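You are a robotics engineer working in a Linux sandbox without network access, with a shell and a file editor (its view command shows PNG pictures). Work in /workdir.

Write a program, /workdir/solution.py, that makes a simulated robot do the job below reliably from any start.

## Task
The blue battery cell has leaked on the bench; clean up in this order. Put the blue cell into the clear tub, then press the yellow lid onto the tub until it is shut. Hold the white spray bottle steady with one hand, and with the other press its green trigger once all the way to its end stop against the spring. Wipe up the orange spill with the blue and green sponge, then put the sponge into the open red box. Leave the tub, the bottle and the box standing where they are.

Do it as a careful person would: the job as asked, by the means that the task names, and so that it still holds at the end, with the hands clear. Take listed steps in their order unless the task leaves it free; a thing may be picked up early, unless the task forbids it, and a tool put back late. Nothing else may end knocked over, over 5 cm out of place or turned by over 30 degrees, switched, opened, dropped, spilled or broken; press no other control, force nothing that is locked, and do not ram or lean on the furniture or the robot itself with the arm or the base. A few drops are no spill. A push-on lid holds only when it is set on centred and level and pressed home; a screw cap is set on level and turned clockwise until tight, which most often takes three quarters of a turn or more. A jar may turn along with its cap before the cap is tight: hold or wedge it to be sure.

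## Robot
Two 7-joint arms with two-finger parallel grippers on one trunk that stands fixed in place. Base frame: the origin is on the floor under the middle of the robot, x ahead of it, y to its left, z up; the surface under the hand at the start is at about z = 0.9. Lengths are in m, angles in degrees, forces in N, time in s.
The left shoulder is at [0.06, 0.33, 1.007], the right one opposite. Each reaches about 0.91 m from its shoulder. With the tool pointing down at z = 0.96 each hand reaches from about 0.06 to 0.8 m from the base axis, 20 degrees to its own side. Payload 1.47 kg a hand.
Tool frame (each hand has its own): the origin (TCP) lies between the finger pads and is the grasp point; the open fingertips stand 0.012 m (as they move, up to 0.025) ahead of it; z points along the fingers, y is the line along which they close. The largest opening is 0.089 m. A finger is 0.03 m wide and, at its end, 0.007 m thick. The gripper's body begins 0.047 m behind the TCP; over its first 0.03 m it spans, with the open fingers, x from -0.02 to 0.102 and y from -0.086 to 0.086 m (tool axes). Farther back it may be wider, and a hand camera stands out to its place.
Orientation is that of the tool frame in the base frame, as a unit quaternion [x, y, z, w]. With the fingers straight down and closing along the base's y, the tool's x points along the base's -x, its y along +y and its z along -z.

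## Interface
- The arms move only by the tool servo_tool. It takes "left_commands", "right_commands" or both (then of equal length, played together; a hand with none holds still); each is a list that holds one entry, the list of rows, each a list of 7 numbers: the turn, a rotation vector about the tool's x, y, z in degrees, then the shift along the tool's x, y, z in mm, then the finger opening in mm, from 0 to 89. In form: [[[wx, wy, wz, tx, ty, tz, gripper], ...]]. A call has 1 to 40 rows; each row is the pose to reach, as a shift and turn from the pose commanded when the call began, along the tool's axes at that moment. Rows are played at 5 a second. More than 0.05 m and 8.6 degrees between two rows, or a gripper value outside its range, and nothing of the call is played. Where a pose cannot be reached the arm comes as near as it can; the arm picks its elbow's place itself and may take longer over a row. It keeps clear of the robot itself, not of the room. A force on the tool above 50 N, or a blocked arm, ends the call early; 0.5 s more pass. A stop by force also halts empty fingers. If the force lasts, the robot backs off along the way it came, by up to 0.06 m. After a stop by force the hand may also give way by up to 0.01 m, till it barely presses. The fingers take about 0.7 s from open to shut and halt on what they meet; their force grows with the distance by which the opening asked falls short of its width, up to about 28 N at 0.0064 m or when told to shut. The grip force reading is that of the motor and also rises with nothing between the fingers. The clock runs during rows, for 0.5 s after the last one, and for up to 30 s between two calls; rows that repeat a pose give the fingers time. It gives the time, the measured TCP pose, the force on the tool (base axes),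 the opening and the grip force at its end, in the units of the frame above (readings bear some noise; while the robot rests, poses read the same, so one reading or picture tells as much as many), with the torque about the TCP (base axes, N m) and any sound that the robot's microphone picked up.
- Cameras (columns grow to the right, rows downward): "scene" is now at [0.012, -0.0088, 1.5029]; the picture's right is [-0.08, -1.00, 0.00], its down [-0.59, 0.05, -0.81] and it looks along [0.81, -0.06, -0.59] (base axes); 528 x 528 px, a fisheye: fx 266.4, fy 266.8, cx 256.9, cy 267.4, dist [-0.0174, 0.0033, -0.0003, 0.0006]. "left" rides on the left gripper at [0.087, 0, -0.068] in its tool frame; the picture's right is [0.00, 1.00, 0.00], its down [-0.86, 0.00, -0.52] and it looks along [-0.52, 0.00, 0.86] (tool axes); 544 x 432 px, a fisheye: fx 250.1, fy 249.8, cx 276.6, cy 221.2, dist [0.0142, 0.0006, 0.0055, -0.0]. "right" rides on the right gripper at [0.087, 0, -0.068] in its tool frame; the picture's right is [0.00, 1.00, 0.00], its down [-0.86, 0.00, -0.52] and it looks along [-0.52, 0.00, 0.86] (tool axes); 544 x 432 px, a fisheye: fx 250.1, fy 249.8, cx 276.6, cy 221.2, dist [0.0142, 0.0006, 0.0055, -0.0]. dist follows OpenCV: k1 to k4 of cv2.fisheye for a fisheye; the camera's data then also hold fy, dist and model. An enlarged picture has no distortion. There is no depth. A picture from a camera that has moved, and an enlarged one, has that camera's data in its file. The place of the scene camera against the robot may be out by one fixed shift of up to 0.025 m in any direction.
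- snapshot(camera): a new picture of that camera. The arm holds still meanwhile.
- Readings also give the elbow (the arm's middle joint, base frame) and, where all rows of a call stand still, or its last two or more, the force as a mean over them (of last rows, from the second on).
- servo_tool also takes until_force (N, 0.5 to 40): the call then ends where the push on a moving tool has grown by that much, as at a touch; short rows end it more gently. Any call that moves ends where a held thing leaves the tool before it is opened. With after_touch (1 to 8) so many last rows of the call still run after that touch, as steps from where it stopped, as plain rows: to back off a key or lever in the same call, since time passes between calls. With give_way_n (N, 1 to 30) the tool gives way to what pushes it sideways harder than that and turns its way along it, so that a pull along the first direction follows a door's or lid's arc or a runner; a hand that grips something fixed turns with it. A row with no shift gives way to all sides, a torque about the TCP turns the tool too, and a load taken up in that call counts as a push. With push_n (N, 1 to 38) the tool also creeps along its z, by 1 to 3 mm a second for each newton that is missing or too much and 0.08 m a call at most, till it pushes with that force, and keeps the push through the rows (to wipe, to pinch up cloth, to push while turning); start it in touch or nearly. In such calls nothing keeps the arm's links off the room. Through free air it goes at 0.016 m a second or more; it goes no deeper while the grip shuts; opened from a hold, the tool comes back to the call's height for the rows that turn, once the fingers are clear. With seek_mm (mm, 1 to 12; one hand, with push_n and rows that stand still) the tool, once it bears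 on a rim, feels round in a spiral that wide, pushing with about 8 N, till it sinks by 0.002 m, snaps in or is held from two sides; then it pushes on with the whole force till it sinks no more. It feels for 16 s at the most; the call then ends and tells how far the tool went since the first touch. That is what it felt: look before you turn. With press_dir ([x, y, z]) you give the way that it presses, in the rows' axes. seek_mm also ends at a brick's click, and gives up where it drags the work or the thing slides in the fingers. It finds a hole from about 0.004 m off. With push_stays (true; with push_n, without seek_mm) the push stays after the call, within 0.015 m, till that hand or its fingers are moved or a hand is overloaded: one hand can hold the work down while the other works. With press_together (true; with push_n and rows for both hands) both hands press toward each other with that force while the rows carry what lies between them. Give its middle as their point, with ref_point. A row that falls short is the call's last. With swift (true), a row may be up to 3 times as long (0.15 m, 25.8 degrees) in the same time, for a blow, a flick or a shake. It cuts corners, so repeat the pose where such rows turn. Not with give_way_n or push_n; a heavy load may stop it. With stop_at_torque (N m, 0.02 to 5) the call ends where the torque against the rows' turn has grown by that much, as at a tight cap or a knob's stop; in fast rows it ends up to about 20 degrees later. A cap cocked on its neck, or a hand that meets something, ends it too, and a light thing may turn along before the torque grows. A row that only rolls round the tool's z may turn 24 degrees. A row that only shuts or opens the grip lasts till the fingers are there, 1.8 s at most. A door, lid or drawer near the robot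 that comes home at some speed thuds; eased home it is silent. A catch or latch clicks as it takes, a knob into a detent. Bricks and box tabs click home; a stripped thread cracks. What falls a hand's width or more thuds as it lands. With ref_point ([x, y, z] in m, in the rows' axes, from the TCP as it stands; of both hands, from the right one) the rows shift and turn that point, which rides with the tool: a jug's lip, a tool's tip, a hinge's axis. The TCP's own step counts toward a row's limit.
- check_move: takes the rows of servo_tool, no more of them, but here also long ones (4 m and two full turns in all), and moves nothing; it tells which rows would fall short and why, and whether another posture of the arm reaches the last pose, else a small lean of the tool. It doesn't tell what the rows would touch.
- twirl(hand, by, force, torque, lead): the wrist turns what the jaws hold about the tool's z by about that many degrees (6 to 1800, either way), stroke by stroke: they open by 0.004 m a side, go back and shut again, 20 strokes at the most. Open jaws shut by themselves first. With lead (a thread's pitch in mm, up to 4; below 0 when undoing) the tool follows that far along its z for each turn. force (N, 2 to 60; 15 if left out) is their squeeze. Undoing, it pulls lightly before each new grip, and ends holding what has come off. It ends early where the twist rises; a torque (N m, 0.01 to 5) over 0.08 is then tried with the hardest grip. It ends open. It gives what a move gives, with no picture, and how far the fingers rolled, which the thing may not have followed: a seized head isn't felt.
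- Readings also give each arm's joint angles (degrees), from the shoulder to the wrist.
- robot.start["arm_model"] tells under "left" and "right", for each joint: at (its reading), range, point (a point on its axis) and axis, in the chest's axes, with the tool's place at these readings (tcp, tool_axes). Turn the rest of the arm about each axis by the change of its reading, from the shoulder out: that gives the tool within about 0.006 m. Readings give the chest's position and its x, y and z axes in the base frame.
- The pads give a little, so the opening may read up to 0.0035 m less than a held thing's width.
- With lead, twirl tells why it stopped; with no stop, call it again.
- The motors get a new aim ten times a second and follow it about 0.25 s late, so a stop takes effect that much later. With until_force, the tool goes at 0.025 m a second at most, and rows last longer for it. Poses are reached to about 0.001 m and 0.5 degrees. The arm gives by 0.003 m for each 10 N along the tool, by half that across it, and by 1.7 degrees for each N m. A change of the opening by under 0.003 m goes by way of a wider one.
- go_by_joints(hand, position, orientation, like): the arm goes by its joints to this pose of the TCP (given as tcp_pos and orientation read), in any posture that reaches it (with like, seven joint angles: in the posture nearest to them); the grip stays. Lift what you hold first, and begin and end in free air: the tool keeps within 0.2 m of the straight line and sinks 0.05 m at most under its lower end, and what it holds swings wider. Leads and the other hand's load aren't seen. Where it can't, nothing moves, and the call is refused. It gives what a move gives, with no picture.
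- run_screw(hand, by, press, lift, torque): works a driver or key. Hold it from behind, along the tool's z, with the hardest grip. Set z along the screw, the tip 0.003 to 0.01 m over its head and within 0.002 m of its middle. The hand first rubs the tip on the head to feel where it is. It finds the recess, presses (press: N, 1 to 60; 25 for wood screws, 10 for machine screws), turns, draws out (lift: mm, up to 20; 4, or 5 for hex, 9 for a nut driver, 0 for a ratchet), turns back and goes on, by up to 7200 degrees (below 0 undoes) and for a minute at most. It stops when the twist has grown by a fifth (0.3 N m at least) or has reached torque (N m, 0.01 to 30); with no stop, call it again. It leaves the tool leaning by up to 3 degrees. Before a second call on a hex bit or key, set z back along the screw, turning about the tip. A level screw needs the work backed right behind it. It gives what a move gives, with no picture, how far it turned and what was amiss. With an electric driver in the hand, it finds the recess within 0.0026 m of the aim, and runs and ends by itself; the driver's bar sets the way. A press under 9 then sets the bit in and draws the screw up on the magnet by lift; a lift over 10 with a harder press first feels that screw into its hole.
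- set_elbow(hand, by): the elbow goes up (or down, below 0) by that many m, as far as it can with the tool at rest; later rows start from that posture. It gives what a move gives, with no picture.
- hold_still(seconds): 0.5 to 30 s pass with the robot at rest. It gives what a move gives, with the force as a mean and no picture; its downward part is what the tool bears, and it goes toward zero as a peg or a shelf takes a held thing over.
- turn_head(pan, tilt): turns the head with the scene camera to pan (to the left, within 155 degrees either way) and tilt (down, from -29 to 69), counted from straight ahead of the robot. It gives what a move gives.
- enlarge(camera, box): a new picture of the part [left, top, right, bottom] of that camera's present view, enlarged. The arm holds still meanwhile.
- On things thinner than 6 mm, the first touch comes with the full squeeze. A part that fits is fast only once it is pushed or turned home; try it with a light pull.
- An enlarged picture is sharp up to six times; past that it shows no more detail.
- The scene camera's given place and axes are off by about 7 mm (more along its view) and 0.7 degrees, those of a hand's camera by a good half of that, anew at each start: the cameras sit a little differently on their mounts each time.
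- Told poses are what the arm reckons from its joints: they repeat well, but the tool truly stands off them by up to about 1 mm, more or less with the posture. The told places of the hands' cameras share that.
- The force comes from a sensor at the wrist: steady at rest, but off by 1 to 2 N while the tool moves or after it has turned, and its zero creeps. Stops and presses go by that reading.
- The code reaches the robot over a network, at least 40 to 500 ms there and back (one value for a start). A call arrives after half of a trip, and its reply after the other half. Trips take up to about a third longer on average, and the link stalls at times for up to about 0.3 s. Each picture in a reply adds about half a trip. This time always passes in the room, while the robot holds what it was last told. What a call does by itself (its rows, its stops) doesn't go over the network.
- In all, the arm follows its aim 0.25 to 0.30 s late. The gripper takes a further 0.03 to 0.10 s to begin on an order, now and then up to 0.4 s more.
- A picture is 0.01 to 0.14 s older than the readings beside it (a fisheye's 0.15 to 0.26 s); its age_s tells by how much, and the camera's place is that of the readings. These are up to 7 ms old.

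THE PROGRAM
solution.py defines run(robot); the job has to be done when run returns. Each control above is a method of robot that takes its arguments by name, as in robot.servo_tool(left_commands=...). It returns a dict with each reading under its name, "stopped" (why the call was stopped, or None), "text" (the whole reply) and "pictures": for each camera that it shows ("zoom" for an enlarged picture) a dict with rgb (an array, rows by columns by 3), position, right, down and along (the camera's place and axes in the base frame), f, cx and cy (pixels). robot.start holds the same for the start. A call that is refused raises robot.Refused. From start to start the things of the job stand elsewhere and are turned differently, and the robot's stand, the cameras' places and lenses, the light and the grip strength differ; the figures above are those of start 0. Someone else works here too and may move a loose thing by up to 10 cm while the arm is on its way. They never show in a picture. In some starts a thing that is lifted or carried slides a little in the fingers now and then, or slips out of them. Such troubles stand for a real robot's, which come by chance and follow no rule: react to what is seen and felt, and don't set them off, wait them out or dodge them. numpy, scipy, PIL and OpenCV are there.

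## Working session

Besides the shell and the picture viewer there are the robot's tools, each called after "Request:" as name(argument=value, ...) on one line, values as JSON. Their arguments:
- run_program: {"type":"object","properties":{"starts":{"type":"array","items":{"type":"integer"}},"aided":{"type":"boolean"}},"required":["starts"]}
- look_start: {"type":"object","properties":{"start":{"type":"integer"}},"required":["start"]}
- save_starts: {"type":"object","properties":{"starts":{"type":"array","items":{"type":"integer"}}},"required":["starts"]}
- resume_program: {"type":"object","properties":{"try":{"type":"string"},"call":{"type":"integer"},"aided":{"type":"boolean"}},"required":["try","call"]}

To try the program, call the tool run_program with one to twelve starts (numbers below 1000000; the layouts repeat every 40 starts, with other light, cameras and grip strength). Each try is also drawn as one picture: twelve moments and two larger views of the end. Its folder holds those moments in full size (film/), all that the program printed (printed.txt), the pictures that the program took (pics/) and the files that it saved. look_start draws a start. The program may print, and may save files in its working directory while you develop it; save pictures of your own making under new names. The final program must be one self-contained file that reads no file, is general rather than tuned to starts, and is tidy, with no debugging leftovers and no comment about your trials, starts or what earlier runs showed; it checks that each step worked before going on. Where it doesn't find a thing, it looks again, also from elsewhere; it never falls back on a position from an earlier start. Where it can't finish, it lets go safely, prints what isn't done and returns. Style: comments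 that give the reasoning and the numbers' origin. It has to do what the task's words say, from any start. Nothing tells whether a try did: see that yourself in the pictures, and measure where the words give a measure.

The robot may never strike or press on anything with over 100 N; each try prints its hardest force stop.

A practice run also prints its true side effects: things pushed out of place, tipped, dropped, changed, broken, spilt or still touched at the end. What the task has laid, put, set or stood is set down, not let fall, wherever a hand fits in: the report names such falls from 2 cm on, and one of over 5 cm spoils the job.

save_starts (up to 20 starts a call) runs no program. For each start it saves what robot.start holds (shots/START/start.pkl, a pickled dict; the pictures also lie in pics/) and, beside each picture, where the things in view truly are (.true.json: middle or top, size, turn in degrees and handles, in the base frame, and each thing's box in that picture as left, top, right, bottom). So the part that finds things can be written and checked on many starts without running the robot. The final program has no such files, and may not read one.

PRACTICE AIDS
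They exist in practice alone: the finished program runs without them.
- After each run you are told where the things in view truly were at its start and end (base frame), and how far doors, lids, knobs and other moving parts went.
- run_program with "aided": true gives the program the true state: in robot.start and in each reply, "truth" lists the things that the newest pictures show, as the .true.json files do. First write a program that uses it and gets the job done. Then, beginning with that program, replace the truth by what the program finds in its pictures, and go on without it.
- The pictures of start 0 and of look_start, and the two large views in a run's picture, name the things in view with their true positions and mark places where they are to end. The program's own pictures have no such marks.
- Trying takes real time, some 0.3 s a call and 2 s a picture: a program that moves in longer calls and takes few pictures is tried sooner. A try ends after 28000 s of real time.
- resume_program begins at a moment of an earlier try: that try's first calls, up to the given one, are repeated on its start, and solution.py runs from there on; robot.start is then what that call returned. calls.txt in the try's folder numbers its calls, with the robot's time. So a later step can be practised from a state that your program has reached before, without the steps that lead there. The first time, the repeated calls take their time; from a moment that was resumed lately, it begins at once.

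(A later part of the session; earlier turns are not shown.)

```bash
cd /workdir; cat src/p70_carry.py src/p71_drag.py
```

```text
# ---------------------------------------------------------------- carrying the cell and the sponge

HOME = {"cell": "tub", "sponge": "box"}


def by_thickness(held):
    return held.name == "sponge" and abs(held.R[1, 2]) > 0.7


def openings(held):
    """Openings to approach, to hold and to let go. The sponge is soft, and is squeezed to about half."""
    if held.name == "sponge":
        return (0.070, 0.014, 0.044) if by_thickness(held) else (0.086, 0.038, 0.076)
    return (0.060, 0.0, 0.028) if held.name == "cell" else (0.030, 0.0, 0.030)


def standing(cell):
    return abs(cell.R[2, 2]) > 0.7


def grips(thing):
    """Costs and tool poses, in the thing's axes, that take it across its width from above. Leaning
    fingers reach farther, and so does a sponge taken by one end."""
    upright = thing.name == "cell" and standing(thing)
    along = heading(azimuth(thing.R[:, 2] if thing.name == "cell" and not upright else thing.R[:, 0]))
    kinds = [(0, 0, 0), (20, 180, 0), (35, 180, 0), (50, 180, 0)]
    if thing.name == "sponge":
        kinds += [(20, 0, 0.03), (35, 0, 0.03), (35, 180, 0.03), (55, 180, 0.03)]
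    for lean, roll, back in kinds:
        R = tool(azimuth(along), lean, roll)
        # The pads' middle is 12 mm ahead of the TCP and 12 mm from the tips, which are 30 mm wide.
        lowest = BENCH + (0.003 if thing.name == "cell" else 0.009) - 0.012 * R[2, 2] + 0.015 * abs(R[2, 0])
        pads = at_height(thing.p - back * along, thing.p[2] + 0.014 if upright else max(lowest, thing.p[2]))
        yield lean / 60 + 20 * back, (thing.R.T @ (pads - 0.012 * R[:, 2] - thing.p), thing.R.T @ R)


def grasp_runs(thing, grip):
    """The grasp, and the pose 7 cm back from it, halfway between upward and along the fingers."""
    if thing.name == "cell" and standing(thing):
        side, askew = np.arange(0, 360, 15), 0
    else:
        side, askew = grid((0, 180), (0, -10, 10, -20, 20))      # the fingers straighten a thing that lies askew
    axes = thing.turned(side + askew)
    p, R = thing.p + axes @ grip[0], axes @ grip[1]
    return [(p, R), (p + 0.07 * unit(UP - R[..., 2]), R)], np.abs(askew) / 10


def on_floor(held, R, shift, gap):
    """TCP places, from the foot of the tub or box, that leave the held thing that gap over its floor."""
    filling = placed(FILLING[held.name], 0 * shift, R @ held.R)
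    return shift - R @ held.p + (FLOOR + gap - (filling[..., 2] - filling[..., 3]).min(-1))[:, None] * UP


def cell_spots(held):
    """The cell standing or lying in the tub: tool places and axes, gaps and costs."""
    yaw, pitch, x, gap = grid(np.arange(0, 360, 15), (0, 90, 180, 270), (0, -0.012, 0.012, -0.024, 0.024), (0, 0.008))
    R = turn(2, yaw) @ turn(1, pitch) @ turn(2, 90 - azimuth(held.R[1])) @ held.R.T
    cost = np.where(R[:, 2, 2] < -0.3, np.abs(x) / 0.04 + gap / 0.008, np.inf)
    return on_floor(held, R, x[:, None] * heading(yaw), gap), R, gap, cost


def settling(p, R):
    """For poses of the sponge in the box's axes: how high its middle comes to rest when it tips
    about its lowest corner, and how far it would then lie beyond the walls, 144 x 94 mm apart."""
    rows, half = np.arange(len(p)), SPONGE_HALF
    face = (np.abs(R[:, 2]) / half * (1.3, 1.0, 0.8)).argmax(1)      # when in doubt, the worse face
    normal = R[rows, :, face] * np.sign(R[rows, 2, face])[:, None]
    tip = Rotation.from_rotvec(unit(np.cross(normal, UP) + 1e-9) * np.arccos(np.clip(normal[:, 2:], -1, 1))).as_matrix()
    corners = p[:, None] + (balls((-1, 1), (-1, 1), (-1, 1), 0)[:, :3] * half) @ np.swapaxes(R, 1, 2)
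    pivot = corners[rows, corners[..., 2].argmin(1)][:, None]
    lying = pivot + (corners - pivot) @ np.swapaxes(tip, 1, 2)
    return FLOOR + half[face], (np.abs(lying[..., :2]) - (0.072, 0.047)).max((1, 2))


def best_of_each(cost, kind, count):
    """Indices of the few cheapest of each kind, cheapest first."""
    order = np.lexsort((cost, kind))
    order = order[np.arange(len(order)) - np.searchsorted(kind[order], kind[order]) < count]
    return order[np.argsort(cost[order])]


def sponge_spots(job, hand, held):
    """The same for the sponge, in the box's axes. Room is short between the walls, the open lid
    and the end of the arm's reach, so random poses are bred for wide margins and for a sponge
    that sinks little and ends under the rim."""
    box, arm, random = job.things["box"], job.rig.arms[hand], np.random.default_rng(0)
    count = 30000
    lean = random.normal(0, (12, 35, 15), (count, 3)) + random.integers(4, size=(count, 3)) * (90, 0, 180)
    R = turn(2, lean[:, 2]) @ turn(1, lean[:, 1]) @ turn(0, lean[:, 0]) @ held.R.T
    R[:count // 3] = Rotation.random(count // 3, random).as_matrix()
    low, high = np.array([(-0.045, 0.045), (-0.025, 0.025), (0, 0.03)]).T      # its place, and the gap under it
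    spot = random.uniform(low, high, (count, 3)) * random.random((count, 1))
    for step in (0.2, 0.15, 0.1, 0.07, 0.05, 0.03, 0.02, 0.0):
        p = on_floor(held, R, spot * (1, 1, 0), spot[:, 2])
        over = box.p + p @ box.R.T + (0.072 - spot[:, 2:]) * UP
        margin = np.where(R[:, 2, 2] < 0, arm.spare_reach(over, box.R @ R) + 0.004, -1)
        some = np.argsort(margin < -0.03, kind="stable")[:5000]
        p, R, spot, margin = p[some], R[some], spot[some], margin[some]
        for rise in (0, 0.02, 0.045):
            margin = np.minimum(margin, job.plan.hand_room(
                box.p + p @ box.R.T + rise * UP, box.R @ R, openings(held)[2], held.filling(), ("bench", "sponge")))
        middle = p + R @ held.p
        rest, beyond = settling(middle, R @ held.R)
        sink = middle[:, 2] - rest
        cost = (np.interp(sink, (0, 0.017, 0.04, 0.1), (0, 0.7, 3, 30)) + np.interp(margin, (-1, 0.002, 0.008), (1000, 2.5, 0))
                + np.maximum(np.interp(rest, (0.019, 0.033, 0.048), (0, 0.8, 6)), np.interp(beyond, (-0.002, 0.02), (0, 5))))
        best = best_of_each(cost, (4 * R[:, :, 2]).round() @ (1, 9, 81) + 999 * (R[:, :2, 0] > 0) @ (1, 2), 12)[:200]
        result = p[best], R[best], spot[best, 2], np.where((margin[best] > 0.002) & (sink[best] < 0.041), cost[best], np.inf)
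        parents = np.concatenate([best, random.choice(best, 2000)])
        noise = random.normal(0, step, (len(parents), 6))
        noise[:len(best)] = 0
        R = Rotation.from_rotvec(noise[:, :3]).as_matrix() @ R[parents]
        spot = np.clip(spot[parents] + 0.05 * noise[:, 3:], low, high)
    return result


def face_down(held):
    """The sponge's axes when it lies flat under the fingers, whichever face is up."""
    return turn(0, 0 if held.R[2, 2] < 0 else 180)


def stow_runs(job, hand, held):
    """For a place of the tub or box: the poses that set the held thing in, and those over its rim."""
    p, R, gap, cost = cell_spots(held) if held.name == "cell" else sponge_spots(job, hand, held)

    def runs(home):
        low, axes = home.p + p @ home.R.T, home.R @ R
        return [(low, axes), (low + (home.middle()[2] - BENCH + 0.012 - gap)[:, None] * UP, axes)], cost
    return runs


def in_hand(name, grip):
    return Thing(name, -grip[1].T @ grip[0], grip[1].T)


def grasp_cost(job, hand, thing, grip):
    poses, cost = grasp_runs(thing, grip)
    return cheapest(job.alone(hand, poses, openings(in_hand(thing.name, grip))[0], cost, skip=(thing.name, "bench")))


def stow_cost(job, hand, held):
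    poses, cost = stow_runs(job, hand, held)(job.things[HOME[held.name]])
    return cheapest(job.alone(hand, poses, openings(held)[2], cost, load=held.filling(), skip=(held.name, "bench")))


def choose_grip(job, name, errand):
    """The hand and grip that take a thing best and also serve for what is to be done with it, if there are any."""
    options = []
    for hand in HANDS:
        for cost, grip in grips(job.things[name]):
            cost += grasp_cost(job, hand, job.things[name], grip)
            if np.isfinite(cost):
                options.append((cost + errand(hand, in_hand(name, grip)), hand, grip))
    cost, *choice = min(options, key=lambda option: option[0], default=[np.inf])
    return choice if np.isfinite(cost) else None


def pick(job, name, hand, grip):
    wide, squeeze, _ = openings(in_hand(name, grip))
    job.rig.fingers(hand, wide)
    (p, R), (over, _) = job.approach(hand, name, lambda thing: grasp_runs(thing, grip), wide, (name, "bench"))
    job.rig.move(hand, (over, R), p + 0.7 * (over - p))
    job.rig.move(hand, p, until_force=6)
    job.take(hand, name, squeeze)
    job.rig.move(hand, over, speed=0.1)
    job.check_hold(hand)


def set_down(job, hand, suits=lambda thing: True):
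    """Sets the held thing on a free spot of the bench, the way up that it was taken; the sponge,
    which may have changed hands, goes on the face that is turned away from the fingers."""
    held, level = job.held[hand], job.things[job.held[hand].name]
    if held.name == "sponge":
        face = (np.abs(held.R[2]) / SPONGE_HALF).argmax()
        level = Thing("sponge", (BENCH + SPONGE_HALF[face]) * UP, Rotation.align_vectors(-UP, held.R[2] * np.eye(3)[face])[0].as_matrix())
    x, y, yaw = grid(np.arange(0.2, 0.7, 0.05), np.arange(-0.6, 0.61, 0.05), np.arange(0, 360, 45))
    places, axes = np.column_stack([x, y, 0 * x + level.p[2]]), level.turned(yaw)
    room = job.plan.room(np.column_stack([places, 0 * x])[:, None], ("bench",))
    cost = np.where((room > 0.08) & (job.bench.inside(places) > 0.025), 5 * np.hypot(x - 0.45, y)
                    + np.interp(np.minimum(room, job.bench.inside(places)), (0, 0.08, 0.15), (6, 1, 0)), np.inf)
    p, R = holding(held, places, axes)
    job.park(OTHER[hand])
    runs = job.plan.reach(hand, [(p, R), (p + 0.06 * UP, R)], openings(held)[0],
                          cost, job.load(hand), () if held.name == "lid" else ("bench",), keep=60)
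    i = job.go(hand, (run for run in runs if suits(Thing(held.name, places[run[1]], axes[run[1]]))), "to a free spot")
    job.lower(hand, p[i], beyond=0.012)
    job.let_go(hand, openings(held)[0])
    job.back_off(hand)


def stow(job, hand):
    """Sets the cell into the tub or the sponge into the box."""
    held = job.held[hand]
    release = openings(held)[2]
    (p, R), (over, _) = job.approach(hand, HOME[held.name], stow_runs(job, hand, held), release, ("bench",))
    job.check_hold(hand)
    job.rig.move(hand, (over, R))
    job.lower(hand, p, beyond=0.008)
    if (job.rig.pose(hand)[0] + R @ held.p)[2] > BENCH + 0.065:      # it would sink by more than 45 mm
        job.rig.move(hand, over, speed=0.08)
        raise Trouble(f"the {held.name} does not go down into the {HOME[held.name]}")
    job.let_go(hand, release)
    job.rig.move(hand, over, speed=0.08)


def cell_in_tub(job):
    x, y, z = job.things["cell"].p - job.things["tub"].p
    return z < 0.045 and np.hypot(x, y) < 0.042


def tub_the_cell(job):
    """A grip that cannot reach into the tub comes last: the cell is then set down halfway and taken anew."""
    job.inspect("tub")
    for _ in range(3):
        if not job.holder("cell"):
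            if cell_in_tub(job):
                return
            choice = choose_grip(job, "cell", lambda hand, held: min(stow_cost(job, hand, held), 12.0))
            if not choice:
                raise Trouble("there is no way to take the cell")
            pick(job, "cell", *choice)
        hand = job.holder("cell")
        if np.isfinite(stow_cost(job, hand, job.held[hand])):
            stow(job, hand)
            if not job.spot("cell", job.view(hand)):      # from straight above a standing cell shows no blue
                job.inspect("cell", hand, 20)
        else:
            takers = [(cost + stow_cost(job, h, in_hand("cell", grip)), h, grip) for h in HANDS for cost, grip in grips(job.things["cell"])]
            _, taker, grip = min(takers, key=lambda taker: taker[0])
            set_down(job, hand, lambda cell: grasp_cost(job, taker, cell, grip) < 2.0)
    if job.holder("cell") or not cell_in_tub(job):
        raise Trouble("the cell is not in the tub")

# ---------------------------------------------------------------- dragging the lid or the sponge

# Half the width of each, the height of its top, and the press that makes it follow the fingertips.
FLAT = {"lid": (LID_RADIUS, LID_HEIGHT, 10.0), "sponge": (0.05, 2 * SPONGE_HALF[2], 3.0)}


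def fingertips_on(point):
    """Shut fingers on a point, with costs; where they lean, it is their lower corner that presses."""
    az, lean, roll = grid(np.arange(0, 360, 20), (0, 20, 35, 50, 65), (0, 180))
    R = tool(az, lean, roll)
    corner = -0.015 * np.sign(R[:, 2, 0].round(6))[:, None] * R[:, :, 0]
    return point - tip_ahead(0.0) * R[:, :, 2] - corner, R, lean


def drag_runs(thing, goal):
    """The lid lags by up to a fifth of the way, so the fingers start behind its middle. It lags least under a corner."""
    shift = goal - thing.p
    p, R, lean = fingertips_on(at_height(thing.p - 0.1 * shift * (thing.name == "lid"), BENCH + FLAT[thing.name][1]))
    return [(p, R), (p + shift, R), (p + shift + 0.05 * UP, R), (p + 0.05 * UP, R)], np.abs(lean - 25) / 40


def drag(job, hand, name, goal):
    rig = job.rig
    rig.fingers(hand, 0.0)
    (start, R), (end, _), (above, _), (over, _) = job.approach(hand, name, lambda thing: drag_runs(thing, goal), 0.0, (name, "bench"))
    rig.move(hand, (over, R))
    if not job.lower(hand, start, force=1.5):
        raise Trouble(f"the fingertips did not meet the {name}")
    press = dict(push_n=FLAT[name][2], press_dir=(-R[2]).tolist())
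    rig.move(hand, rig.aim[hand][0], rest=3, **press)
    rig.move(hand, at_height(end, rig.aim[hand][0][2]), speed=0.06, **press)
    rig.move(hand, above)
    job.note(Thing(name, goal, job.things[name].R))


def elbow_room(job, name, places):
    """How much room a flat thing would have round it at these places."""
    probes = np.concatenate([places[..., :2], 0 * places[..., :2] + (BENCH + 0.008, FLAT[name][0])], -1)
    return job.plan.room(probes[..., None, :], ("bench", name))


def drag_toward(job, name, goals, cost):
    """Drags a thing one leg, of 25 cm at most, along the best way to any of the goals. Tight
    places and the spill make a way count as longer."""
    thing = job.things[name]
    spots = sheet(thing.p, 0.72, 0.06).reshape(-1, 3)
    nodes = np.vstack([thing.p, goals, spots[(job.bench.inside(spots) > 0.05) & (spots[:, 0] < thing.p[0] + 0.1)]])
    length = np.linalg.norm(nodes[:, None] - nodes, axis=-1)
    a, b = np.nonzero((length > 0.005) & (length < 0.25))
    line = np.linspace(nodes[a], nodes[b], 10)
    room = elbow_room(job, name, line)
    wet = np.linalg.norm((line - job.spill.mean(0))[..., :2], axis=-1) < FLAT[name][0] + 0.035
    free = room.min(0) > np.where(a == 0, np.minimum(room[0] - 0.003, 0.005), 0.005)
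    graph = np.zeros_like(length)
    graph[a, b] = free * (0.1 + length[a, b] * (1 + 4 * wet + 2 * np.clip(1 - room / 0.05, 0, 1)).mean(0))
    for _ in range(40):
        total, before = dijkstra(graph, indices=0, return_predecessors=True)
        stop = 1 + (total[1:len(goals) + 1] + cost).argmin()
        if not np.isfinite(total[stop]):
            break
        while before[stop]:
            stop = before[stop]
        poses, price = drag_runs(thing, nodes[stop])
        price, hand = min((cheapest(job.alone(h, poses, 0.0, price, skip=(name, "bench"))), h) for h in HANDS)
        if np.isfinite(price):
            return drag(job, hand, name, nodes[stop])
        graph[0, stop] = 0
    raise Trouble(f"there is no way to drag the {name}")


def fetch_sponge(job, errand):
    """Takes the sponge; if the open fingers have no room round it, it is first dragged into the open."""
    for _ in range(3):
        job.inspect("sponge")
        choice = choose_grip(job, "sponge", errand)
        if choice:
            return pick(job, "sponge", *choice)
        goals = sheet(job.things["sponge"].p, 0.2, 0.04).reshape(-1, 3)
        goals = goals[job.bench.inside(goals) > 0.07]
        far = np.min([np.linalg.norm(goals - arm.shoulder, axis=1) for arm in job.rig.arms.values()], 0)
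        drag_toward(job, "sponge", goals, 10 * np.maximum(0, 0.045 - elbow_room(job, "sponge", goals)) + np.maximum(0, far - 0.6))
    raise Trouble("there is no way to take the sponge")
```

```bash
cd /workdir; cat src/p72_lid.py src/p74_spray.py
```

```text
# ---------------------------------------------------------------- the lid

# The lid is wider than the fingers open. So it is slid till it juts out over the bench's edge,
# with its middle 15 mm inside, and is pinched there, the tips 12 mm deep.
INSET, PINCH = 0.015, LID_RADIUS - 0.012 + tip_ahead(LID_HEIGHT)
# It is set on 12 mm too far and sloping by 12 degrees, then drawn back by 7 mm more than that: its
# skirt has 3 mm of play on the tub, and the tub's place is known to 4 mm.
BEYOND, SLOPE, PULL = 0.012, 12, 0.007


def pinch_runs(lid, az, roll):
    """Level fingers, one under and one over the lid. The pinch; the lift, up and inward, so that the
    lid is over the bench should it slip; and the pose 4 cm before the pinch."""
    R = tool(az, 88, roll)
    p = lid + LID_HEIGHT / 2 * UP - PINCH * heading(az)
    return [(p, R), (p + 0.06 * UP + 0.02 * heading(az), R), (p - 0.04 * R[..., 2], R)]


def pinched(roll):
    """The lid in the axes of the tool that pinches it."""
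    R = tool(0, 90, roll).T
    return Thing("lid", R @ np.array([PINCH, 0, -LID_HEIGHT / 2]), R)


def cover_runs(tub, held):
    """The lid too far over the tub, its far side low, so that its skirt hangs outside the far rim
    while the lower finger still clears the near one. Then the fingers' way out, back and up."""
    az = np.arange(0, 360, 10)
    axes = turn(2, az) @ turn(1, SLOPE)
    p, R = holding(held, tub.p + (TUB_HEIGHT + 0.002) * UP + BEYOND * heading(az), axes)
    out = p - (BEYOND + PULL + 0.038) * axes[:, :, 0]
    return [(p, R), (out, R), (out + 0.03 * UP, R), (p + 0.04 * UP, R)], 0.0


def slide_runs(lid, goal):
    """The fingers, 70 mm apart, stand behind the lid like the sides of a V and so keep it centred."""
    way = unit(goal - lid)
    R = tool(azimuth(way), 0, np.array([0, 180]))
    behind = (0.014 + np.sqrt(LID_RADIUS ** 2 - 0.035 ** 2)) * way
    low = (0.0025 + tip_ahead(0.07)) * UP + 0 * R[:, 0]
    start, end = lid - behind + low - 0.014 * way, goal - behind + low
    return [(start, R), (end, R), (end - 0.012 * way + 0.07 * UP, R), (start + 0.07 * UP, R)], 0.0


def slide_lid(job, hand, goal):
    job.rig.fingers(hand, 0.07)
    (start, R), (end, _), (above, _), (over, _) = job.approach(hand, "lid", lambda lid: slide_runs(lid.p, goal), 0.07, ("bench", "lid"))
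    job.rig.move(hand, (over, R), start + 0.02 * UP)
    job.rig.move(hand, start, until_force=5)
    job.rig.move(hand, end, speed=0.06, rest=1)
    job.rig.move(hand, at_height(above, end[2]), above)
    job.note(Thing("lid", goal, np.eye(3)))


def pinches(job, spots, inward, cost):
    """The ways to pinch the lid at these spots from which it also gets onto the tub, the
    cheapest first: cost, hand, spot, azimuths and roll. At a slant of over 45 degrees
    the lower finger would meet the bench."""
    index, slant = grid(range(len(spots)), np.arange(-45, 46, 15))
    index, options = index.astype(int), []
    for hand in HANDS:
        for roll in (90, -90):
            held = pinched(roll)
            cover = job.alone(hand, cover_runs(job.things["tub"], held)[0], 0.015, load=held.filling(), skip=("tub", "lid"))
            runs = pinch_runs(spots[index], inward[index] + slant, roll)
            for total, i, _ in cover and job.alone(hand, runs, 0.03, cost[index] + np.abs(slant) / 100, 20, skip=("lid",)):
                options.append((total + cover[0][0], hand, spots[index[i]], inward[index[i]], roll))
    return sorted(options, key=lambda option: option[0])


def pinch_lid(job, hand, inward, roll):
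    job.park(OTHER[hand])
    job.rig.fingers(hand, 0.03)
    slant = np.arange(-45, 46, 5)
    runs = pinch_runs(job.things["lid"].p, inward + slant, roll)
    i = job.go(hand, job.plan.reach(hand, runs, 0.03, np.abs(slant) / 100, skip=("lid",), keep=8), "to pinch the lid")
    (p, R), (lifted, _), (before, _) = [(p[i], R[i]) for p, R in runs]
    job.rig.move(hand, (before, R))
    job.rig.move(hand, p, until_force=5)
    job.take(hand, "lid", 0.0)
    job.held[hand] = pinched(roll)
    job.check_hold(hand)
    job.rig.move(hand, p + 0.015 * UP, lifted, speed=0.08)
    job.check_hold(hand)


def fetch_lid(job):
    """Brings the lid to the edge and takes it. It is pushed where the fingers have room behind it and
    a straight way ahead, since that is exact; else it is dragged, leg by leg."""
    for _ in range(9):
        refine_edge(job.bench, job.inspect("lid"), job.things["lid"].p)
        job.plan.obstacles["bench"] = job.bench.solids()
        lid = job.things["lid"].p
        if abs(job.bench.inside(lid) - INSET) < 0.007:
            for _, hand, _, inward, roll in pinches(job, lid[None], azimuth(-job.bench.outward(lid))[None], np.zeros(1))[:1]:
                return pinch_lid(job, hand, inward, roll)
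        spots, inward = job.bench.edge_spots(INSET, lid)
        far = np.linalg.norm(spots - lid, axis=1)
        straight = elbow_room(job, "lid", np.linspace(lid, spots, 20)).min(0) > 0
        options = pinches(job, spots, inward, np.where((elbow_room(job, "lid", spots) > 0.01) & (far > 0.005), 4 * far + ~straight, np.inf))
        first(options, "place at the edge to pinch the lid")
        costs = {tuple(spot): cost for cost, _, spot, _, _ in options[::-1] if cost < options[0][0] + 2}
        slides = [(costs[tuple(spot)] + cheapest(job.alone(hand, slide_runs(lid, spot)[0], 0.07, skip=("bench", "lid"))), hand, tuple(spot))
                  for spot in spots[straight] if tuple(spot) in costs for hand in HANDS]
        cost, hand, spot = min(slides, default=(np.inf, None, None))
        if np.isfinite(cost):
            slide_lid(job, hand, np.array(spot))
        else:
            drag_toward(job, "lid", np.array(list(costs)), np.array(list(costs.values())) / 4)
    raise Trouble("the lid does not come to lie at the edge")


def cover_tub(job, hand):
    (p, R), (out, _), (above, _), (over, _) = job.approach(hand, "tub", lambda tub: cover_runs(tub, job.held[hand]), 0.015, ("tub",))
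    job.check_hold(hand)
    job.rig.move(hand, (over, R))
    if not job.lower(hand, p, force=1.5):
        raise Trouble("the lid met no rim")
    # Drawn back along its own slope, just clear of the rim, the skirt hooks the tub and centres it.
    rise = (job.rig.pose(hand)[0][2] + 0.001 - p[2]) * UP
    job.rig.move(hand, (p + rise, R))
    job.rig.move(hand, p + rise + (BEYOND + PULL) * unit(out - p), speed=0.012)
    job.let_go(hand, 0.014)
    job.rig.move(hand, out + rise, speed=0.1)
    job.rig.move(hand, above)
    job.note(Thing("lid", job.things["tub"].p + (SHUT_HEIGHT - LID_HEIGHT + 0.002) * UP, np.eye(3)))


def press_runs(lid):
    p, R, lean = fingertips_on(at_height(lid.p, BENCH + SHUT_HEIGHT))
    return [(p, R), (p + 0.06 * UP, R)], lean / 30


def press_lid(job, hand):
    """Tells whether the lid is home: it snaps at about 13 N, and one that rides on the rim stays 4 mm too high."""
    job.rig.fingers(hand, 0.0)
    (p, R), (over, _) = job.approach(hand, "lid", press_runs, 0.0, ("lid", "tub"))
    job.rig.move(hand, (over, R))
    job.lower(hand, p + 0.004 * UP, beyond=0.01)
    job.rig.glide(hand, p - 0.014 * UP, speed=0.008, until_force=22)
    snapped = "snap" in job.rig.state["text"]
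    job.rig.move(hand, p + 0.012 * UP, speed=0.05)
    home = snapped or job.lower(hand, p) and job.rig.pose(hand)[0][2] < p[2] + 0.0015
    job.rig.move(hand, over)
    return home


def nudge_runs(lid, tub):
    """A lid that rides on the rim hangs lowest where it juts out. Pushed from there with the back
    of the shut fingers, it slides till its skirt meets the tub, and drops into place."""
    out = heading(azimuth(lid.p - tub.p))
    lean, roll = grid((0, -20, 20, -40, 40), (0, 180))
    R = tool(azimuth(out) + 90, lean, roll)
    tips = at_height(tub.p, BENCH + TUB_HEIGHT - 0.012) - tip_ahead(0.0) * R[:, :, 2]
    start = tips + (np.linalg.norm((lid.p - tub.p)[:2]) + LID_RADIUS + 0.020) * out
    return [(tips + (LID_RADIUS + 0.002) * out, R), (start, R), (start + 0.05 * UP, R)], np.abs(lean) / 40


def nudge_lid(job):
    poses, cost = nudge_runs(job.things["lid"], job.things["tub"])
    hand = min(HANDS, key=lambda h: cheapest(job.alone(h, poses, 0.0, cost, skip=("lid", "tub"))))
    job.park(OTHER[hand])
    job.rig.fingers(hand, 0.0)
    i = job.go(hand, job.plan.reach(hand, poses, 0.0, cost, skip=("lid", "tub")), "to centre the lid")
    end, start, over = (p[i] for p, _ in poses)
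    job.rig.move(hand, start, until_force=4)
    job.rig.move(hand, end, speed=0.012)
    job.rig.move(hand, start, over)


def lid_on_tub(job):
    return job.things["lid"].p[2] > BENCH + 0.06


def shut_the_tub(job):
    if not job.holder("lid") and not lid_on_tub(job):
        job.inspect("tub")
        fetch_lid(job)
    if job.holder("lid"):
        cover_tub(job, job.holder("lid"))
    hand = job.nearer(job.things["tub"].p)
    for _ in range(4):
        job.inspect("lid", hand)
        if not lid_on_tub(job):
            raise Trouble("the lid is not on the tub")
        if press_lid(job, hand):
            return
        # Under the lid the tub shows only from the side.
        views = []
        for _ in range(2):
            views.append(job.face(hand, job.things["lid"].p - 0.04 * UP, "lid", 50, views))
        job.find("lid", views, job.things["lid"].p, 0.125)
        job.find("tub", views, job.things["lid"].p, 0.05)
        nudge_lid(job)
    raise Trouble("the lid does not go home")

# ---------------------------------------------------------------- the spray

TRIGGER = np.array([0.046, 0.0, 0.209])     # near the trigger's free end, in the bottle's axes
STROKE = 0.017                              # how far that point travels to the end stop
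AJAR = 0.05                                 # clears the collar, and leaves a finger room behind the trigger


def hold_runs(bottle, sideways=False):
    """Holds close to the trigger's height, so that its push cannot tip the bottle: by the flat
    sides of the head, from any side that is square to them, or by the collar from behind. A hold
    on the collar from the side blocks the trigger, but does for carrying."""
    tilt, roll = grid(np.arange(-60, 91, 15), (0, 180))
    head = tool(0 * tilt, tilt, roll), np.tile([-0.012, 0, 0.249], (len(tilt), 1)), np.abs(tilt - 20) / 150
    az, tilt, roll, z = grid(np.arange(-105, 106, 7.5) if sideways else (-30, -15, 15, 30), (60, 68, 75, 82, 90), (0, 180), (0.208, 0.199))
    collar = tool(az, tilt, roll), z[:, None] * UP, 0.8 + np.minimum(np.abs(az), 45) / 60 + 30 * (0.208 - z)
    R, pads, cost = (np.concatenate(both) for both in zip(head, collar))
    p, R = bottle.p + (pads - 0.013 * R[:, :, 2]) @ bottle.R.T, bottle.R @ R
    return [(p, R), (p - 0.07 * R[:, :, 2], R)], cost


def trigger_runs(bottle):
    """Shut fingers, flat, push the trigger back: with their tip where they come from the front,
    with their corner or their side where they come from the side."""
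    slant, tilt, roll = grid(np.arange(-120, 121, 10), (90, 75, 60, 105), (90, -90))
    R = bottle.R @ tool(180 + slant, tilt, roll)
    back = -bottle.R[:, 0]
    side = 0.015 * np.clip(np.abs(slant) / 40, 0, 1) * np.sign(R[:, :, 0] @ back)
    depth = tip_ahead(0.0) - 0.012 * np.clip((np.abs(slant) - 50) / 30, 0, 1)
    p = bottle.p + bottle.R @ TRIGGER - side[:, None] * R[:, :, 0] - depth[:, None] * R[:, :, 2]
    cost = (np.abs(slant) / 100) ** 3 + np.abs(tilt - 90) / 60
    return [(p + (STROKE + 0.004) * back, R), (p, R), (p - 0.035 * back, R)], cost


def choose_hold(job, bottle):
    """The hand and the hold that leave the other hand the best way to the trigger, or None."""
    options = []
    (holds, hold_cost), (pushes, push_cost) = hold_runs(bottle), trigger_runs(bottle)
    for hand in HANDS:
        if job.plan.reach(OTHER[hand], pushes, 0.0, push_cost, skip=("bottle",), other=None):
            for cost, i, postures in job.alone(hand, holds, AJAR, hold_cost, skip=("bottle",), keep=8):
                holder = np.concatenate(job.plan.body(hand, postures[0], 0.024))
                for more, _, _ in job.plan.reach(OTHER[hand], pushes, 0.0, push_cost, skip=("bottle",), other=holder):
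                    options.append((cost + more, hand, i))
    return min(options, default=None)


def push_trigger(job, hand):
    """One stroke. The spring takes 5 N at first and 10 N at the end, so 13 N after a full travel
    is the end stop. The holding hand works against what its own arm gives."""
    rig, holder, bottle = job.rig, OTHER[hand], job.things["bottle"]
    poses, cost = trigger_runs(bottle)
    back = -bottle.R[:, 0]
    rig.fingers(hand, 0.0)
    i = job.go(hand, job.plan.reach(hand, poses, 0.0, cost, skip=("bottle",)), "to the trigger")
    p, R = poses[1][0][i], poses[1][1][i]
    rig.move(hand, (p - 0.010 * back, R), speed=0.05, rest=3)
    zero, anchor, (steady, axes) = rig.force(hand), rig.pose(holder)[0], rig.aim[holder]
    depth, force, touch, against = -0.010, 0.0, None, 0.0
    while force < 13 and depth < 0.045:
        depth += 0.004 if force < 8.5 else 0.002
        against += 0.7 * (rig.pose(holder)[0] - anchor) @ back
        stopped = rig.rows({hand: [(p + depth * back, R, 0.0)] * 3, holder: [(steady - against * back, axes, 0.0)] * 3})
        force, apart = (zero - rig.force(hand)) @ back, (rig.pose(hand)[0] - rig.pose(holder)[0]) @ back
        touch = apart if touch is None and force > 2 else touch
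        if stopped:
            break
    rig.rows({hand: [(p + d * back, R, 0.0) for d in np.linspace(depth, -0.035, 7)[1:]],
              holder: [(steady - s * against * back, axes, 0.0) for s in (0.6, 0.3, 0, 0, 0, 0)]})
    if force < 13 or apart - touch < 0.011:
        raise Trouble(f"the trigger did not go to its stop: {force:.0f} N at the end")
    job.sprayed = True


def hold_bottle(job, hand, runs, skip=("bottle",)):
    """Shuts a hand on the bottle's head; gives the run, whose first pose is the hold."""
    job.rig.fingers(hand, AJAR)
    run = job.approach(hand, "bottle", runs, AJAR, skip)
    job.rig.move(hand, run[-1])
    job.rig.move(hand, run[0], until_force=4)
    if not 0.018 < job.rig.fingers(hand, 0.0) < 0.036:
        job.rig.fingers(hand, AJAR)
        job.rig.move(hand, run[-1], speed=0.08)
        raise Trouble("the fingers did not close on the bottle's head")
    return run


def carry_runs(job, bottle, goal):
    """It hangs only 15 mm high, so that it stays standing should it slip."""
    ((p, R), (over, _)), cost = hold_runs(bottle, True)
    shift, lift = goal - bottle.p, 0.015 * UP
    poses = [p, p + lift, p + shift + lift, p + shift, over + shift, over]
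    return [(place, R) for place in poses], np.where(job.plan.hand_room(p, R, AJAR) > 0.002, cost, np.inf)


def carrier(job, goal):
    """What it costs to carry the bottle straight to a goal, and the hand that does it."""
    bottle = job.things["bottle"]
    room = job.plan.room(bottle.filling() + np.linspace(0, 1, 12)[:, None, None] * np.append(goal - bottle.p, 0), ("bench", "bottle"))
    poses, cost = carry_runs(job, bottle, goal)
    cost = cost + (0 if room.min() > min(room[0], room[-1], 0.013) - 0.003 else np.inf)
    return min((cheapest(job.alone(hand, poses, AJAR, cost, skip=("bottle", "carried"))), hand) for hand in HANDS)


def carry_bottle(job, goal):
    hand = carrier(job, goal)[1]
    _, lifted, hanging, (down, _), away, _ = hold_bottle(job, hand, lambda bottle: carry_runs(job, bottle, goal), ("bottle", "carried"))
    try:
        job.rig.move(hand, lifted, hanging, speed=0.05)
        job.lower(hand, down, force=6)      # it weighs 8 N
    finally:
        job.rig.fingers(hand, AJAR)
        job.note(Thing("bottle", job.things["bottle"].p + at_height(job.rig.pose(hand)[0] - lifted[0], 0), job.things["bottle"].R))
    job.rig.move(hand, away, speed=0.08)


def within_reach(job):
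    """The nearest free place, off the spill, where both hands get at the bottle, and to and from which it can be carried."""
    bottle = job.things["bottle"]
    places = sheet(bottle.p, 0.36, 0.03).reshape(-1, 3)
    far = np.max([np.linalg.norm(places - arm.shoulder, axis=1) for arm in job.rig.arms.values()], 0)
    there = bottle.filling() + np.column_stack([places - bottle.p, 0 * far])[:, None]
    room = job.plan.room(there, ("bench", "bottle"))
    dry = gap(there, np.column_stack([job.spill + 0.03 * UP, 0 * job.spill[:, 0]])) > 0.005
    for i in np.argsort(np.linalg.norm(places - bottle.p, axis=1) + 2 * np.maximum(0, far - 0.8)):
        if far[i] < 0.93 and room[i] > 0.02 and dry[i] and job.bench.inside(places[i]) > 0.07 and np.isfinite(carrier(job, places[i])[0]):
            job.note(Thing("bottle", places[i], bottle.R))
            serves = choose_hold(job, job.things["bottle"]) and np.isfinite(carrier(job, bottle.p)[0])
            job.note(bottle)
            if serves:
                return places[i]
    raise Trouble("the two hands cannot both reach the bottle")


def look_at_bottle(job):
    """Its white head hides the green parts from above, so it is looked at from two sides."""
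    job.inspect("bottle", slant=50, unlike=[job.inspect("bottle", slant=50)])
    return job.things["bottle"]


def spray(job):
    """A bottle that only one hand can reach is brought nearer for this, and put back afterwards."""
    if not job.sprayed:      # only once, whatever goes wrong afterwards
        choice = choose_hold(job, look_at_bottle(job))
        if not choice:
            job.bottle_home = job.bottle_home or job.things["bottle"]
            carry_bottle(job, within_reach(job))
            choice = choose_hold(job, look_at_bottle(job))
        if not choice:
            raise Trouble("the two hands cannot both reach the bottle")
        _, hand, index = choice

        def runs(bottle):
            poses, cost = hold_runs(bottle)
            return poses, np.where(np.arange(len(cost)) == index, cost, np.inf)

        _, over = hold_bottle(job, hand, runs)
        try:
            push_trigger(job, OTHER[hand])
            job.park(OTHER[hand])
        finally:
            job.rig.fingers(hand, AJAR)
            job.rig.glide(hand, over, speed=0.08)
    for _ in range(3):
        if not job.bottle_home or np.linalg.norm(look_at_bottle(job).p - job.bottle_home.p) < 0.015:
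            return
        carry_bottle(job, job.bottle_home.p)
    raise Trouble("the bottle is not back in its place")
```

```bash
cd /workdir; cat src/p76_wipe.py src/p78_box.py; cat dev/lg.sh dev/log.py dev/fix.py dev/ub.sh
```

```text
# ---------------------------------------------------------------- the spill

SWATH = np.array([0.030, 0.018])    # half length and half width of the part of the sponge that bears


def stroke_runs(job, held, spill):
    """Straight strokes over the spill, with the sponge turned any way, each cut to the longest
    piece on which the hand stays clear. Gives the runs (end, start, over the start), and which
    spill points each one covers."""
    yaw, axis, lane = grid(np.arange(0, 360, 15), (0, 1), np.arange(-0.06, 0.061, 0.01))
    axis = axis.astype(int)
    along, across = heading(yaw + 90 * axis), heading(yaw + 90 * axis + 90)
    middle = at_height(spill.mean(0), BENCH + 0.016) + lane[:, None] * across
    u = np.einsum("npk,nk->np", spill - middle[:, None], along)
    near = np.abs(np.einsum("npk,nk->np", spill - middle[:, None], across)) < SWATH[1 - axis][:, None]
    steps = np.linspace(np.where(near, u, 0).min(1) - 0.025, np.where(near, u, 0).max(1) + 0.025, 9).T
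    p, R = holding(held, middle[:, None] + steps[..., None] * along[:, None], (turn(2, yaw) @ face_down(held))[:, None])
    free = np.zeros(steps.shape, bool)
    useful = near.any(1)
    free[useful] = job.plan.hand_room(p[useful], R[useful], openings(held)[1], held.filling(), ("bench", "sponge")) > 0.006
    length = np.zeros(steps.shape, int)
    for k in range(steps.shape[1]):
        length[:, k] = (length[:, k - 1] + 1) * free[:, k]
    rows, last = np.arange(len(yaw)), length.argmax(1)
    begin = np.minimum(last - length[rows, last] + 1, last)
    reach = SWATH[axis][:, None] - 0.005
    covered = near & (u > steps[rows, begin][:, None] - reach) & (u < steps[rows, last][:, None] + reach) & (last > begin)[:, None]
    return [(p[rows, last], R[:, 0]), (p[rows, begin], R[:, 0]), (p[rows, begin] + 0.04 * UP, R[:, 0])], covered


def best_stroke(job, hand, held, spill):
    poses, covered = stroke_runs(job, held, spill)
    cost = np.where(covered.any(1), 6 * (1 - covered.mean(1)), np.inf)
    found = job.alone(hand, poses, openings(held)[1], cost, 3, load=held.filling(), skip=("bench", "sponge"))
    return found, poses, covered


def spill_left(job, hand):
    """What two looks from different sides show of the spill, within 2 cm of where it lay. Where
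    neither look reaches, it counts as still there."""
    middle, views, left = job.spill.mean(0), [], []
    for slant in (0, 20):
        views.append(job.face(hand, middle, "", slant, views))
        places, wet = find_spill(views[-1:], middle, 0.1, 0.004)
        left += [p for p in places[wet] if np.linalg.norm(job.spill - p, axis=1).min() < 0.02]
    shown = sum(view.sample(job.spill[None], "free")[0][0] for view in views)
    return np.reshape(left + list(job.spill[shown < 0.5]), (-1, 3))


def wipe(job):
    if not job.holder("sponge"):
        job.inspect("box")
        boxing = {hand: min(cost for cost, _ in boxing_grips(job, hand)) for hand in HANDS}

        def errand(hand, held):      # the other hand is to put it into the box
            return min(boxing[OTHER[hand]], boxing[hand] + 3, 12) + cheapest(best_stroke(job, hand, held, job.spill[::4])[0])

        fetch_sponge(job, errand)
    hand, left = job.holder("sponge"), job.spill
    for _ in range(4):
        while len(left):
            found, poses, covered = best_stroke(job, hand, job.held[hand], left)
            if not found:
                break
            job.park(OTHER[hand])
            i = job.go(hand, found, "to the spill")
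            (end, R), (start, _), (over, _) = [(p[i], R[i]) for p, R in poses]
            job.rig.move(hand, (over, R))
            job.check_hold(hand)
            if not job.lower(hand, start + 0.004 * UP, force=2.5, beyond=0.012):
                raise Trouble("the sponge did not touch the bench")
            z = job.rig.pose(hand)[0][2]
            job.rig.move(hand, at_height(end, z), at_height(start, z), speed=0.08)
            job.rig.move(hand, over)
            left = left[~covered[i]]
        left = spill_left(job, hand)
        if len(left) < 3:      # two points of 4 mm are within the pictures' noise
            return
    raise Trouble("some of the spill is left")

# ---------------------------------------------------------------- the sponge into the box

# Across the sponge's width the fingers have no room to open in the box. So the other hand takes it
# over across its thickness: from an end or a corner (degrees round from a long side, and where the
# pads' middle lies on it).
THICKNESS_GRIPS = [(90, -0.039, 0.0), (55, -0.033, 0.020), (30, -0.027, 0.021)]
HALF_TURNS = [np.eye(3), turn(0, 180), turn(1, 180), turn(2, 180)]      # these leave its shape as it is


def boxing_grips(job, hand):
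    """The grips across the thickness, in the sponge's axes, with what it costs this hand to box it so."""
    options = []
    for angle, x, y in THICKNESS_GRIPS:
        for roll in (90, -90):
            R = tool(angle - 90, 90, roll)
            grip = np.array([x, y, 0]) - 0.012 * R[:, 2], R
            options.append((stow_cost(job, hand, in_hand("sponge", grip)), grip))
    return options


def choose_meeting(job, giver, offers):
    """The grip, of those offered with their costs, and the pose of the sponge in which both hands
    can hold it, low over the bench in front of the robot and with the fingers leaning toward each other."""
    taker, held, random = OTHER[giver], job.held[giver], np.random.default_rng(0)
    fist = placed(hand_spheres(job.rig.opening[giver]), -held.R.T @ held.p, held.R.T)
    options = []
    for cost, (p, R) in sorted(offers, key=lambda offer: offer[0]):
        for flip in HALF_TURNS:
            grip = flip @ p, flip @ R
            taken = in_hand("sponge", grip)
            wide = openings(taken)[0]
            room = min(gap(placed(hand_spheres(opening), *grip), fist) for opening in openings(taken)[:2])
            if room < 0.003 or cost >= min(options, default=(np.inf,))[0] - 1:
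                continue
            places = random.uniform((0.3, -0.15, BENCH + 0.1), (0.5, 0.15, BENCH + 0.35), (3000, 3))
            axes = Rotation.random(3000, random).as_matrix()
            (p1, R1), (p2, R2) = holding(held, places, axes), holding(taken, places, axes)
            across = np.array([0.3, -1 if giver == "left" else 1, -0.5])
            awkward = (2 - R1[:, :, 2] @ unit(across) - R2[:, :, 2] @ unit(across * (1, -1, 1)) + 3 * (places[:, 2] - BENCH - 0.1)
                       + np.maximum(0, 1 - room / 0.01) + np.where(job.bench.inside(places) > 0.03, cost, np.inf))
            for total, i, postures in job.plan.reach(giver, [(p1, R1), (p1 - 0.06 * R1[:, :, 2], R1)], OPEN, awkward, job.load(giver), other=None, keep=6):
                other = np.concatenate(job.plan.body(giver, postures[0], job.rig.opening[giver]))
                run = [(p2[i], R2[i]), (p2[i] - 0.06 * R2[i, :, 2], R2[i])]
                for more, _, _ in job.plan.reach(taker, run, wide, other=other, keep=1):
                    options.append((total + more, len(options), postures[0], grip))
    return first(sorted(options), "place where both hands can hold the sponge")[2:]


def hand_over(job, giver, offers):
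    taker, held = OTHER[giver], job.held[giver]
    job.park(taker)
    posture, grip = choose_meeting(job, giver, offers)
    job.go(giver, [(0, 0, [posture])], "to the other hand")
    job.check_hold(giver)
    p, R = job.rig.pose(giver)
    job.note(Thing("sponge", p + R @ held.p, R @ held.R))
    sponge, (wide, squeeze, _) = job.things["sponge"], openings(in_hand("sponge", grip))
    there, axes = sponge.p + sponge.R @ grip[0], sponge.R @ grip[1]
    try:
        job.rig.fingers(taker, wide)
        job.go(taker, job.plan.reach(taker, [(there, axes), (there - 0.06 * axes[:, 2], axes)], wide, skip=("sponge",)), "to the sponge")
        # Between the pads the sponge may have slid or turned.
        views = [job.view(taker)]
        seen = fit(sponge, views, [0, 2, 4], axes=R)
        if match(seen, views) > max(match(sponge, views) + 0.15, ENOUGH["sponge"]):
            job.note(seen)
            there, axes = seen.p + seen.R @ grip[0], seen.R @ grip[1]
        job.check_hold(giver)
        job.rig.move(taker, (there - 0.05 * axes[:, 2], axes), there, until_force=5)
        job.take(taker, "sponge", squeeze)
        if not job.holds(taker):
            job.held[taker] = None
            job.rig.fingers(taker, wide)
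            job.rig.move(taker, there - 0.06 * axes[:, 2])
            raise Trouble("the other hand did not get hold of the sponge")
    finally:
        job.plan.obstacles.pop("sponge", None)
    job.rig.fingers(giver, OPEN)
    job.held[giver] = None
    job.rig.move(giver, p - 0.06 * R[:, 2], speed=0.08)
    job.check_hold(taker)
    job.park(giver)


def sponge_in_box(job, view):
    """Whether a view from above has at least 12 square cm of the sponge's colours, half of its
    smallest face, in the box's opening, with no more than a tenth of that patch beyond the walls."""
    box = job.things["box"]
    places = sheet(box.middle(), 0.14, 0.002)
    patches, _ = ndimage.label(blur(sum(view.sample(places, "blue", "green")), 1) > 0.4)
    within = (np.abs((places - box.p) @ box.R)[..., :2] < (0.078, 0.053)).all(-1)
    sponge = np.isin(patches, patches[within]) & (patches > 0)
    return (sponge & within).sum() > max(300, 0.9 * sponge.sum())


def box_the_sponge(job):
    if not job.holder("sponge"):
        if sponge_in_box(job, job.inspect("box")):
            return
        fetch_sponge(job, lambda hand, held: float(hand == job.nearer(job.things["box"].p)))
    offers = {hand: boxing_grips(job, hand) for hand in HANDS}
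    best = {hand: min(cost for cost, _ in offers[hand]) for hand in HANDS}
    for _ in range(2):
        hand = job.holder("sponge")
        taker, held = OTHER[hand], job.held[hand]
        if stow_cost(job, hand, held) + 6 * (not by_thickness(held)) <= min(best[taker] + 1, best[hand] + 3):
            break
        # If only this hand gets to the box, the other takes the sponge in any way and hands it back.
        hand_over(job, hand, offers[taker] if best[taker] + 1 <= best[hand] + 3 else [(0.0, grip) for _, grip in offers[taker]])
    hand = job.holder("sponge")
    stow(job, hand)
    if not sponge_in_box(job, job.inspect("box", hand)):
        raise Trouble("the sponge is not in the box")
# lg.sh RUN FROM TO [all] : condensed log between two call numbers
awk -v a=$2 -v b=$3 '/^[0-9]+ /{n=$1} n>=a && n<=b' /workdir/runs/$1/log.txt | grep -v "snapsh\|^  File\|^Traceback\|^$\|^    [a-z(~^_]\|^     *[~^]" | sed 's/; the commanded pose.*//; s/servo //' | cut -c1-${W:-170}
import pickle,time,traceback
np.set_printoptions(precision=4,suppress=True,linewidth=200)
LOG=open('log.txt','w'); SHOTS=[]; TRUTH={}; STATE={'n':0,'step':'start'}
def log(*a): print(*a,file=LOG,flush=True)
def upd(r):
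    T=r.get('truth') or []
    for t in T:
        if t['name']=='tub lid' and 'tray' not in STATE: o,R=dev_frame(t); STATE['tray']=(o+R@[0.835,0.36,0])[:2]
    for t in T:
        if t['name']=='battery cell' and 0.9045<t['foot_top_z'][0]<0.912 and np.linalg.norm(np.array(t['centre'][:2])-STATE.get('tray',np.array(t['centre'][:2])))<0.13: continue
        o=TRUTH.get(t['name'])
        if o and (np.linalg.norm(np.array(o['centre'])-t['centre'])>0.0015 or o.get('now')!=t.get('now')): log('      moved',t['name'],o['centre'],'->',t['centre'],'tilt',t.get('tilt'),'yaw',t.get('yaw'),t.get('now',''))
        TRUTH[t['name']]=t
_call=Rig.call
def call(s,name,**a):
    r=_call(s,name,**a); STATE['n']+=1
    h=a.get('hand') or ('left' if 'left_commands' in a else 'right' if 'right_commands' in a else None)
    if h and h+'_tcp_pos' in r:
        extra=[l for l in r['text'].split('\n') if not l.startswith(('t:','left_','right_','chest','head','left joints','right joints','stopped in'))]
        dq=np.abs(np.array(r[h+'_joint angles'])-a['like']).max().round() if 'like' in a else ''
        log(STATE['n'],name[:5],h[0],r['t'],r[h+'_tcp_pos'],'F',r[h+'_force'],'w',r[h+'_grip_width'],r[h+'_finger_force'],dq,(r['stopped'] or '')[:120],*extra)
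    elif name!='hold_still': log(STATE['n'],name,a,len(SHOTS))
    upd(r); return r
Rig.call=call
_view=Job.view
def view(job,cam):
    v=_view(job,cam); v.index=len(SHOTS)
    SHOTS.append(dict(n=STATE['n'],cam=cam,step=STATE['step'],by=[f.name for f in traceback.extract_stack()[-6:-1]],truth=dict(TRUTH),mount=job.mount[cam],
        things={k:(t.p,t.R) for k,t in job.things.items()},
        state={k:v for k,v in job.rig.state.items() if k not in('pictures','truth','text')},held={h:(v.name,v.p,v.R) for h,v in job.held.items() if v}))
    pickle.dump(SHOTS,open('shots.pkl','wb')); return v
Job.view=view
_note=Job.note
def note(job,t):
    T=TRUTH.get(NAMES[t.name]); e=''
    if T: T=true_thing(t.name,T); e=f"err {np.round(1000*(t.p-T.p))} {wrap(azimuth(t.R[:,0])-azimuth(T.R[:,0]),180 if t.name=='sponge' else 360):.0f}"
    log('   note',t.name,t.p,f'{azimuth(t.R[:,0]):.0f} up {t.R[2].round(1)}',e); _note(job,t)
Job.note=note
_persist=persist
def persist(job,what,step,names=()):
    STATE['step']=step.__name__; STATE['job']=job; log('==',step.__name__,f'cpu {time.process_time():.0f}')
    if step.__name__=='survey': upd(job.rig.robot.start)
    def logged(job):
        try: return step(job)
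        except Trouble: log(traceback.format_exc()); raise
    return _persist(job,what,logged,names)
_find=Job.find
def find(job,name,views,middle,radius,*a):
    ok=_find(job,name,views,middle,radius,*a); log('   find',name,[getattr(v,'index',None) for v in views],radius,ok,f'q {match(job.things[name],job.unmixed(name,views)):.2f}' if name!='tub' and name in job.things else f"q {STATE.get('qt',0):.2f}"); return ok
Job.find=find
_spot=Job.spot
def spot(job,name,view):
    ok=_spot(job,name,view)
    if name!='tub': log('   spot',name,view.index,ok,f'q {match(job.things[name],job.unmixed(name,[view])):.2f}')
    return ok
Job.spot=spot
_ft=find_tub
def find_tub(*a):
    r=_ft(*a); STATE['qt']=r[1]; return r
def dev_frame(lid):
    """bench frame from the lid's truth: start-1 frame -> base"""
    R=turn(2,lid['yaw']+90); return at_height(lid['centre'],0)-R@np.array([0.42,0.3,0]),R
def dev_world(job,lid):
    o,R=dev_frame(lid)
    job.bench=Bench(o+R@np.array([0.7,0.15,0]),lid['yaw']+90,(0.4,0.7))
    O=job.plan.obstacles
    O['bench']=job.bench.solids()
    O['clutter']=[b.moved(o,R) for b in (block((0.655,0.815),(-0.335,-0.105),(0.9,0.97)),block((0.76,0.815),(-0.33,-0.2),(0.9,1.03)),block((0.71,0.81),(-0.175,-0.125),(0.9,1.13)),
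        block((0.76,0.92),(0.26,0.46),(0.9,0.98)),block((0.83,1.05),(0.55,0.8),(0.9,1.04)),block((1.03,1.1),(-0.55,0.02),(0.9,1.04)),block((0.57,0.79),(-0.53,-0.35),(0.9,0.925)),
        block((0.3,1.2),(-1.2,-0.6),(0,1.02)),block((0.75,1.3),(-1.2,-0.6),(0,2)),block((0.2,1.2),(0.9,1.5),(0,1.1)))]
def true_thing(name,t):
    if name=='sponge':
        C=np.array(t['corners']); e=C[1]-C[0]
        if np.linalg.norm(e[:2])<0.075: e=C[2]-C[1]
        return Thing(name,t['centre'],turn(2,azimuth(e)))
    foot=at_height(t['centre'],t['foot_top_z'][0] if name=='lid' else 0.9)
    if name=='cell': return Thing(name,t['centre'],np.eye(3) if t['tilt']<45 else turn(2,t['yaw'])@turn(1,90))
    if name=='bottle': return Thing(name,foot+0.0045*heading(t['yaw']),turn(2,t['yaw']+180))
    return Thing(name,foot,turn(2,t['yaw']) if name=='box' else np.eye(3))
NAMES={'cell':'battery cell','tub':'sample tub','lid':'tub lid','sponge':'cleaning sponge','box':'reject box','bottle':'spray bottle'}
cd /workdir; cat src/p*.py dev/fix.py dev/log.py $1 > solution.py; python3 -c "import ast;ast.parse(open('/workdir/solution.py').read())"
```

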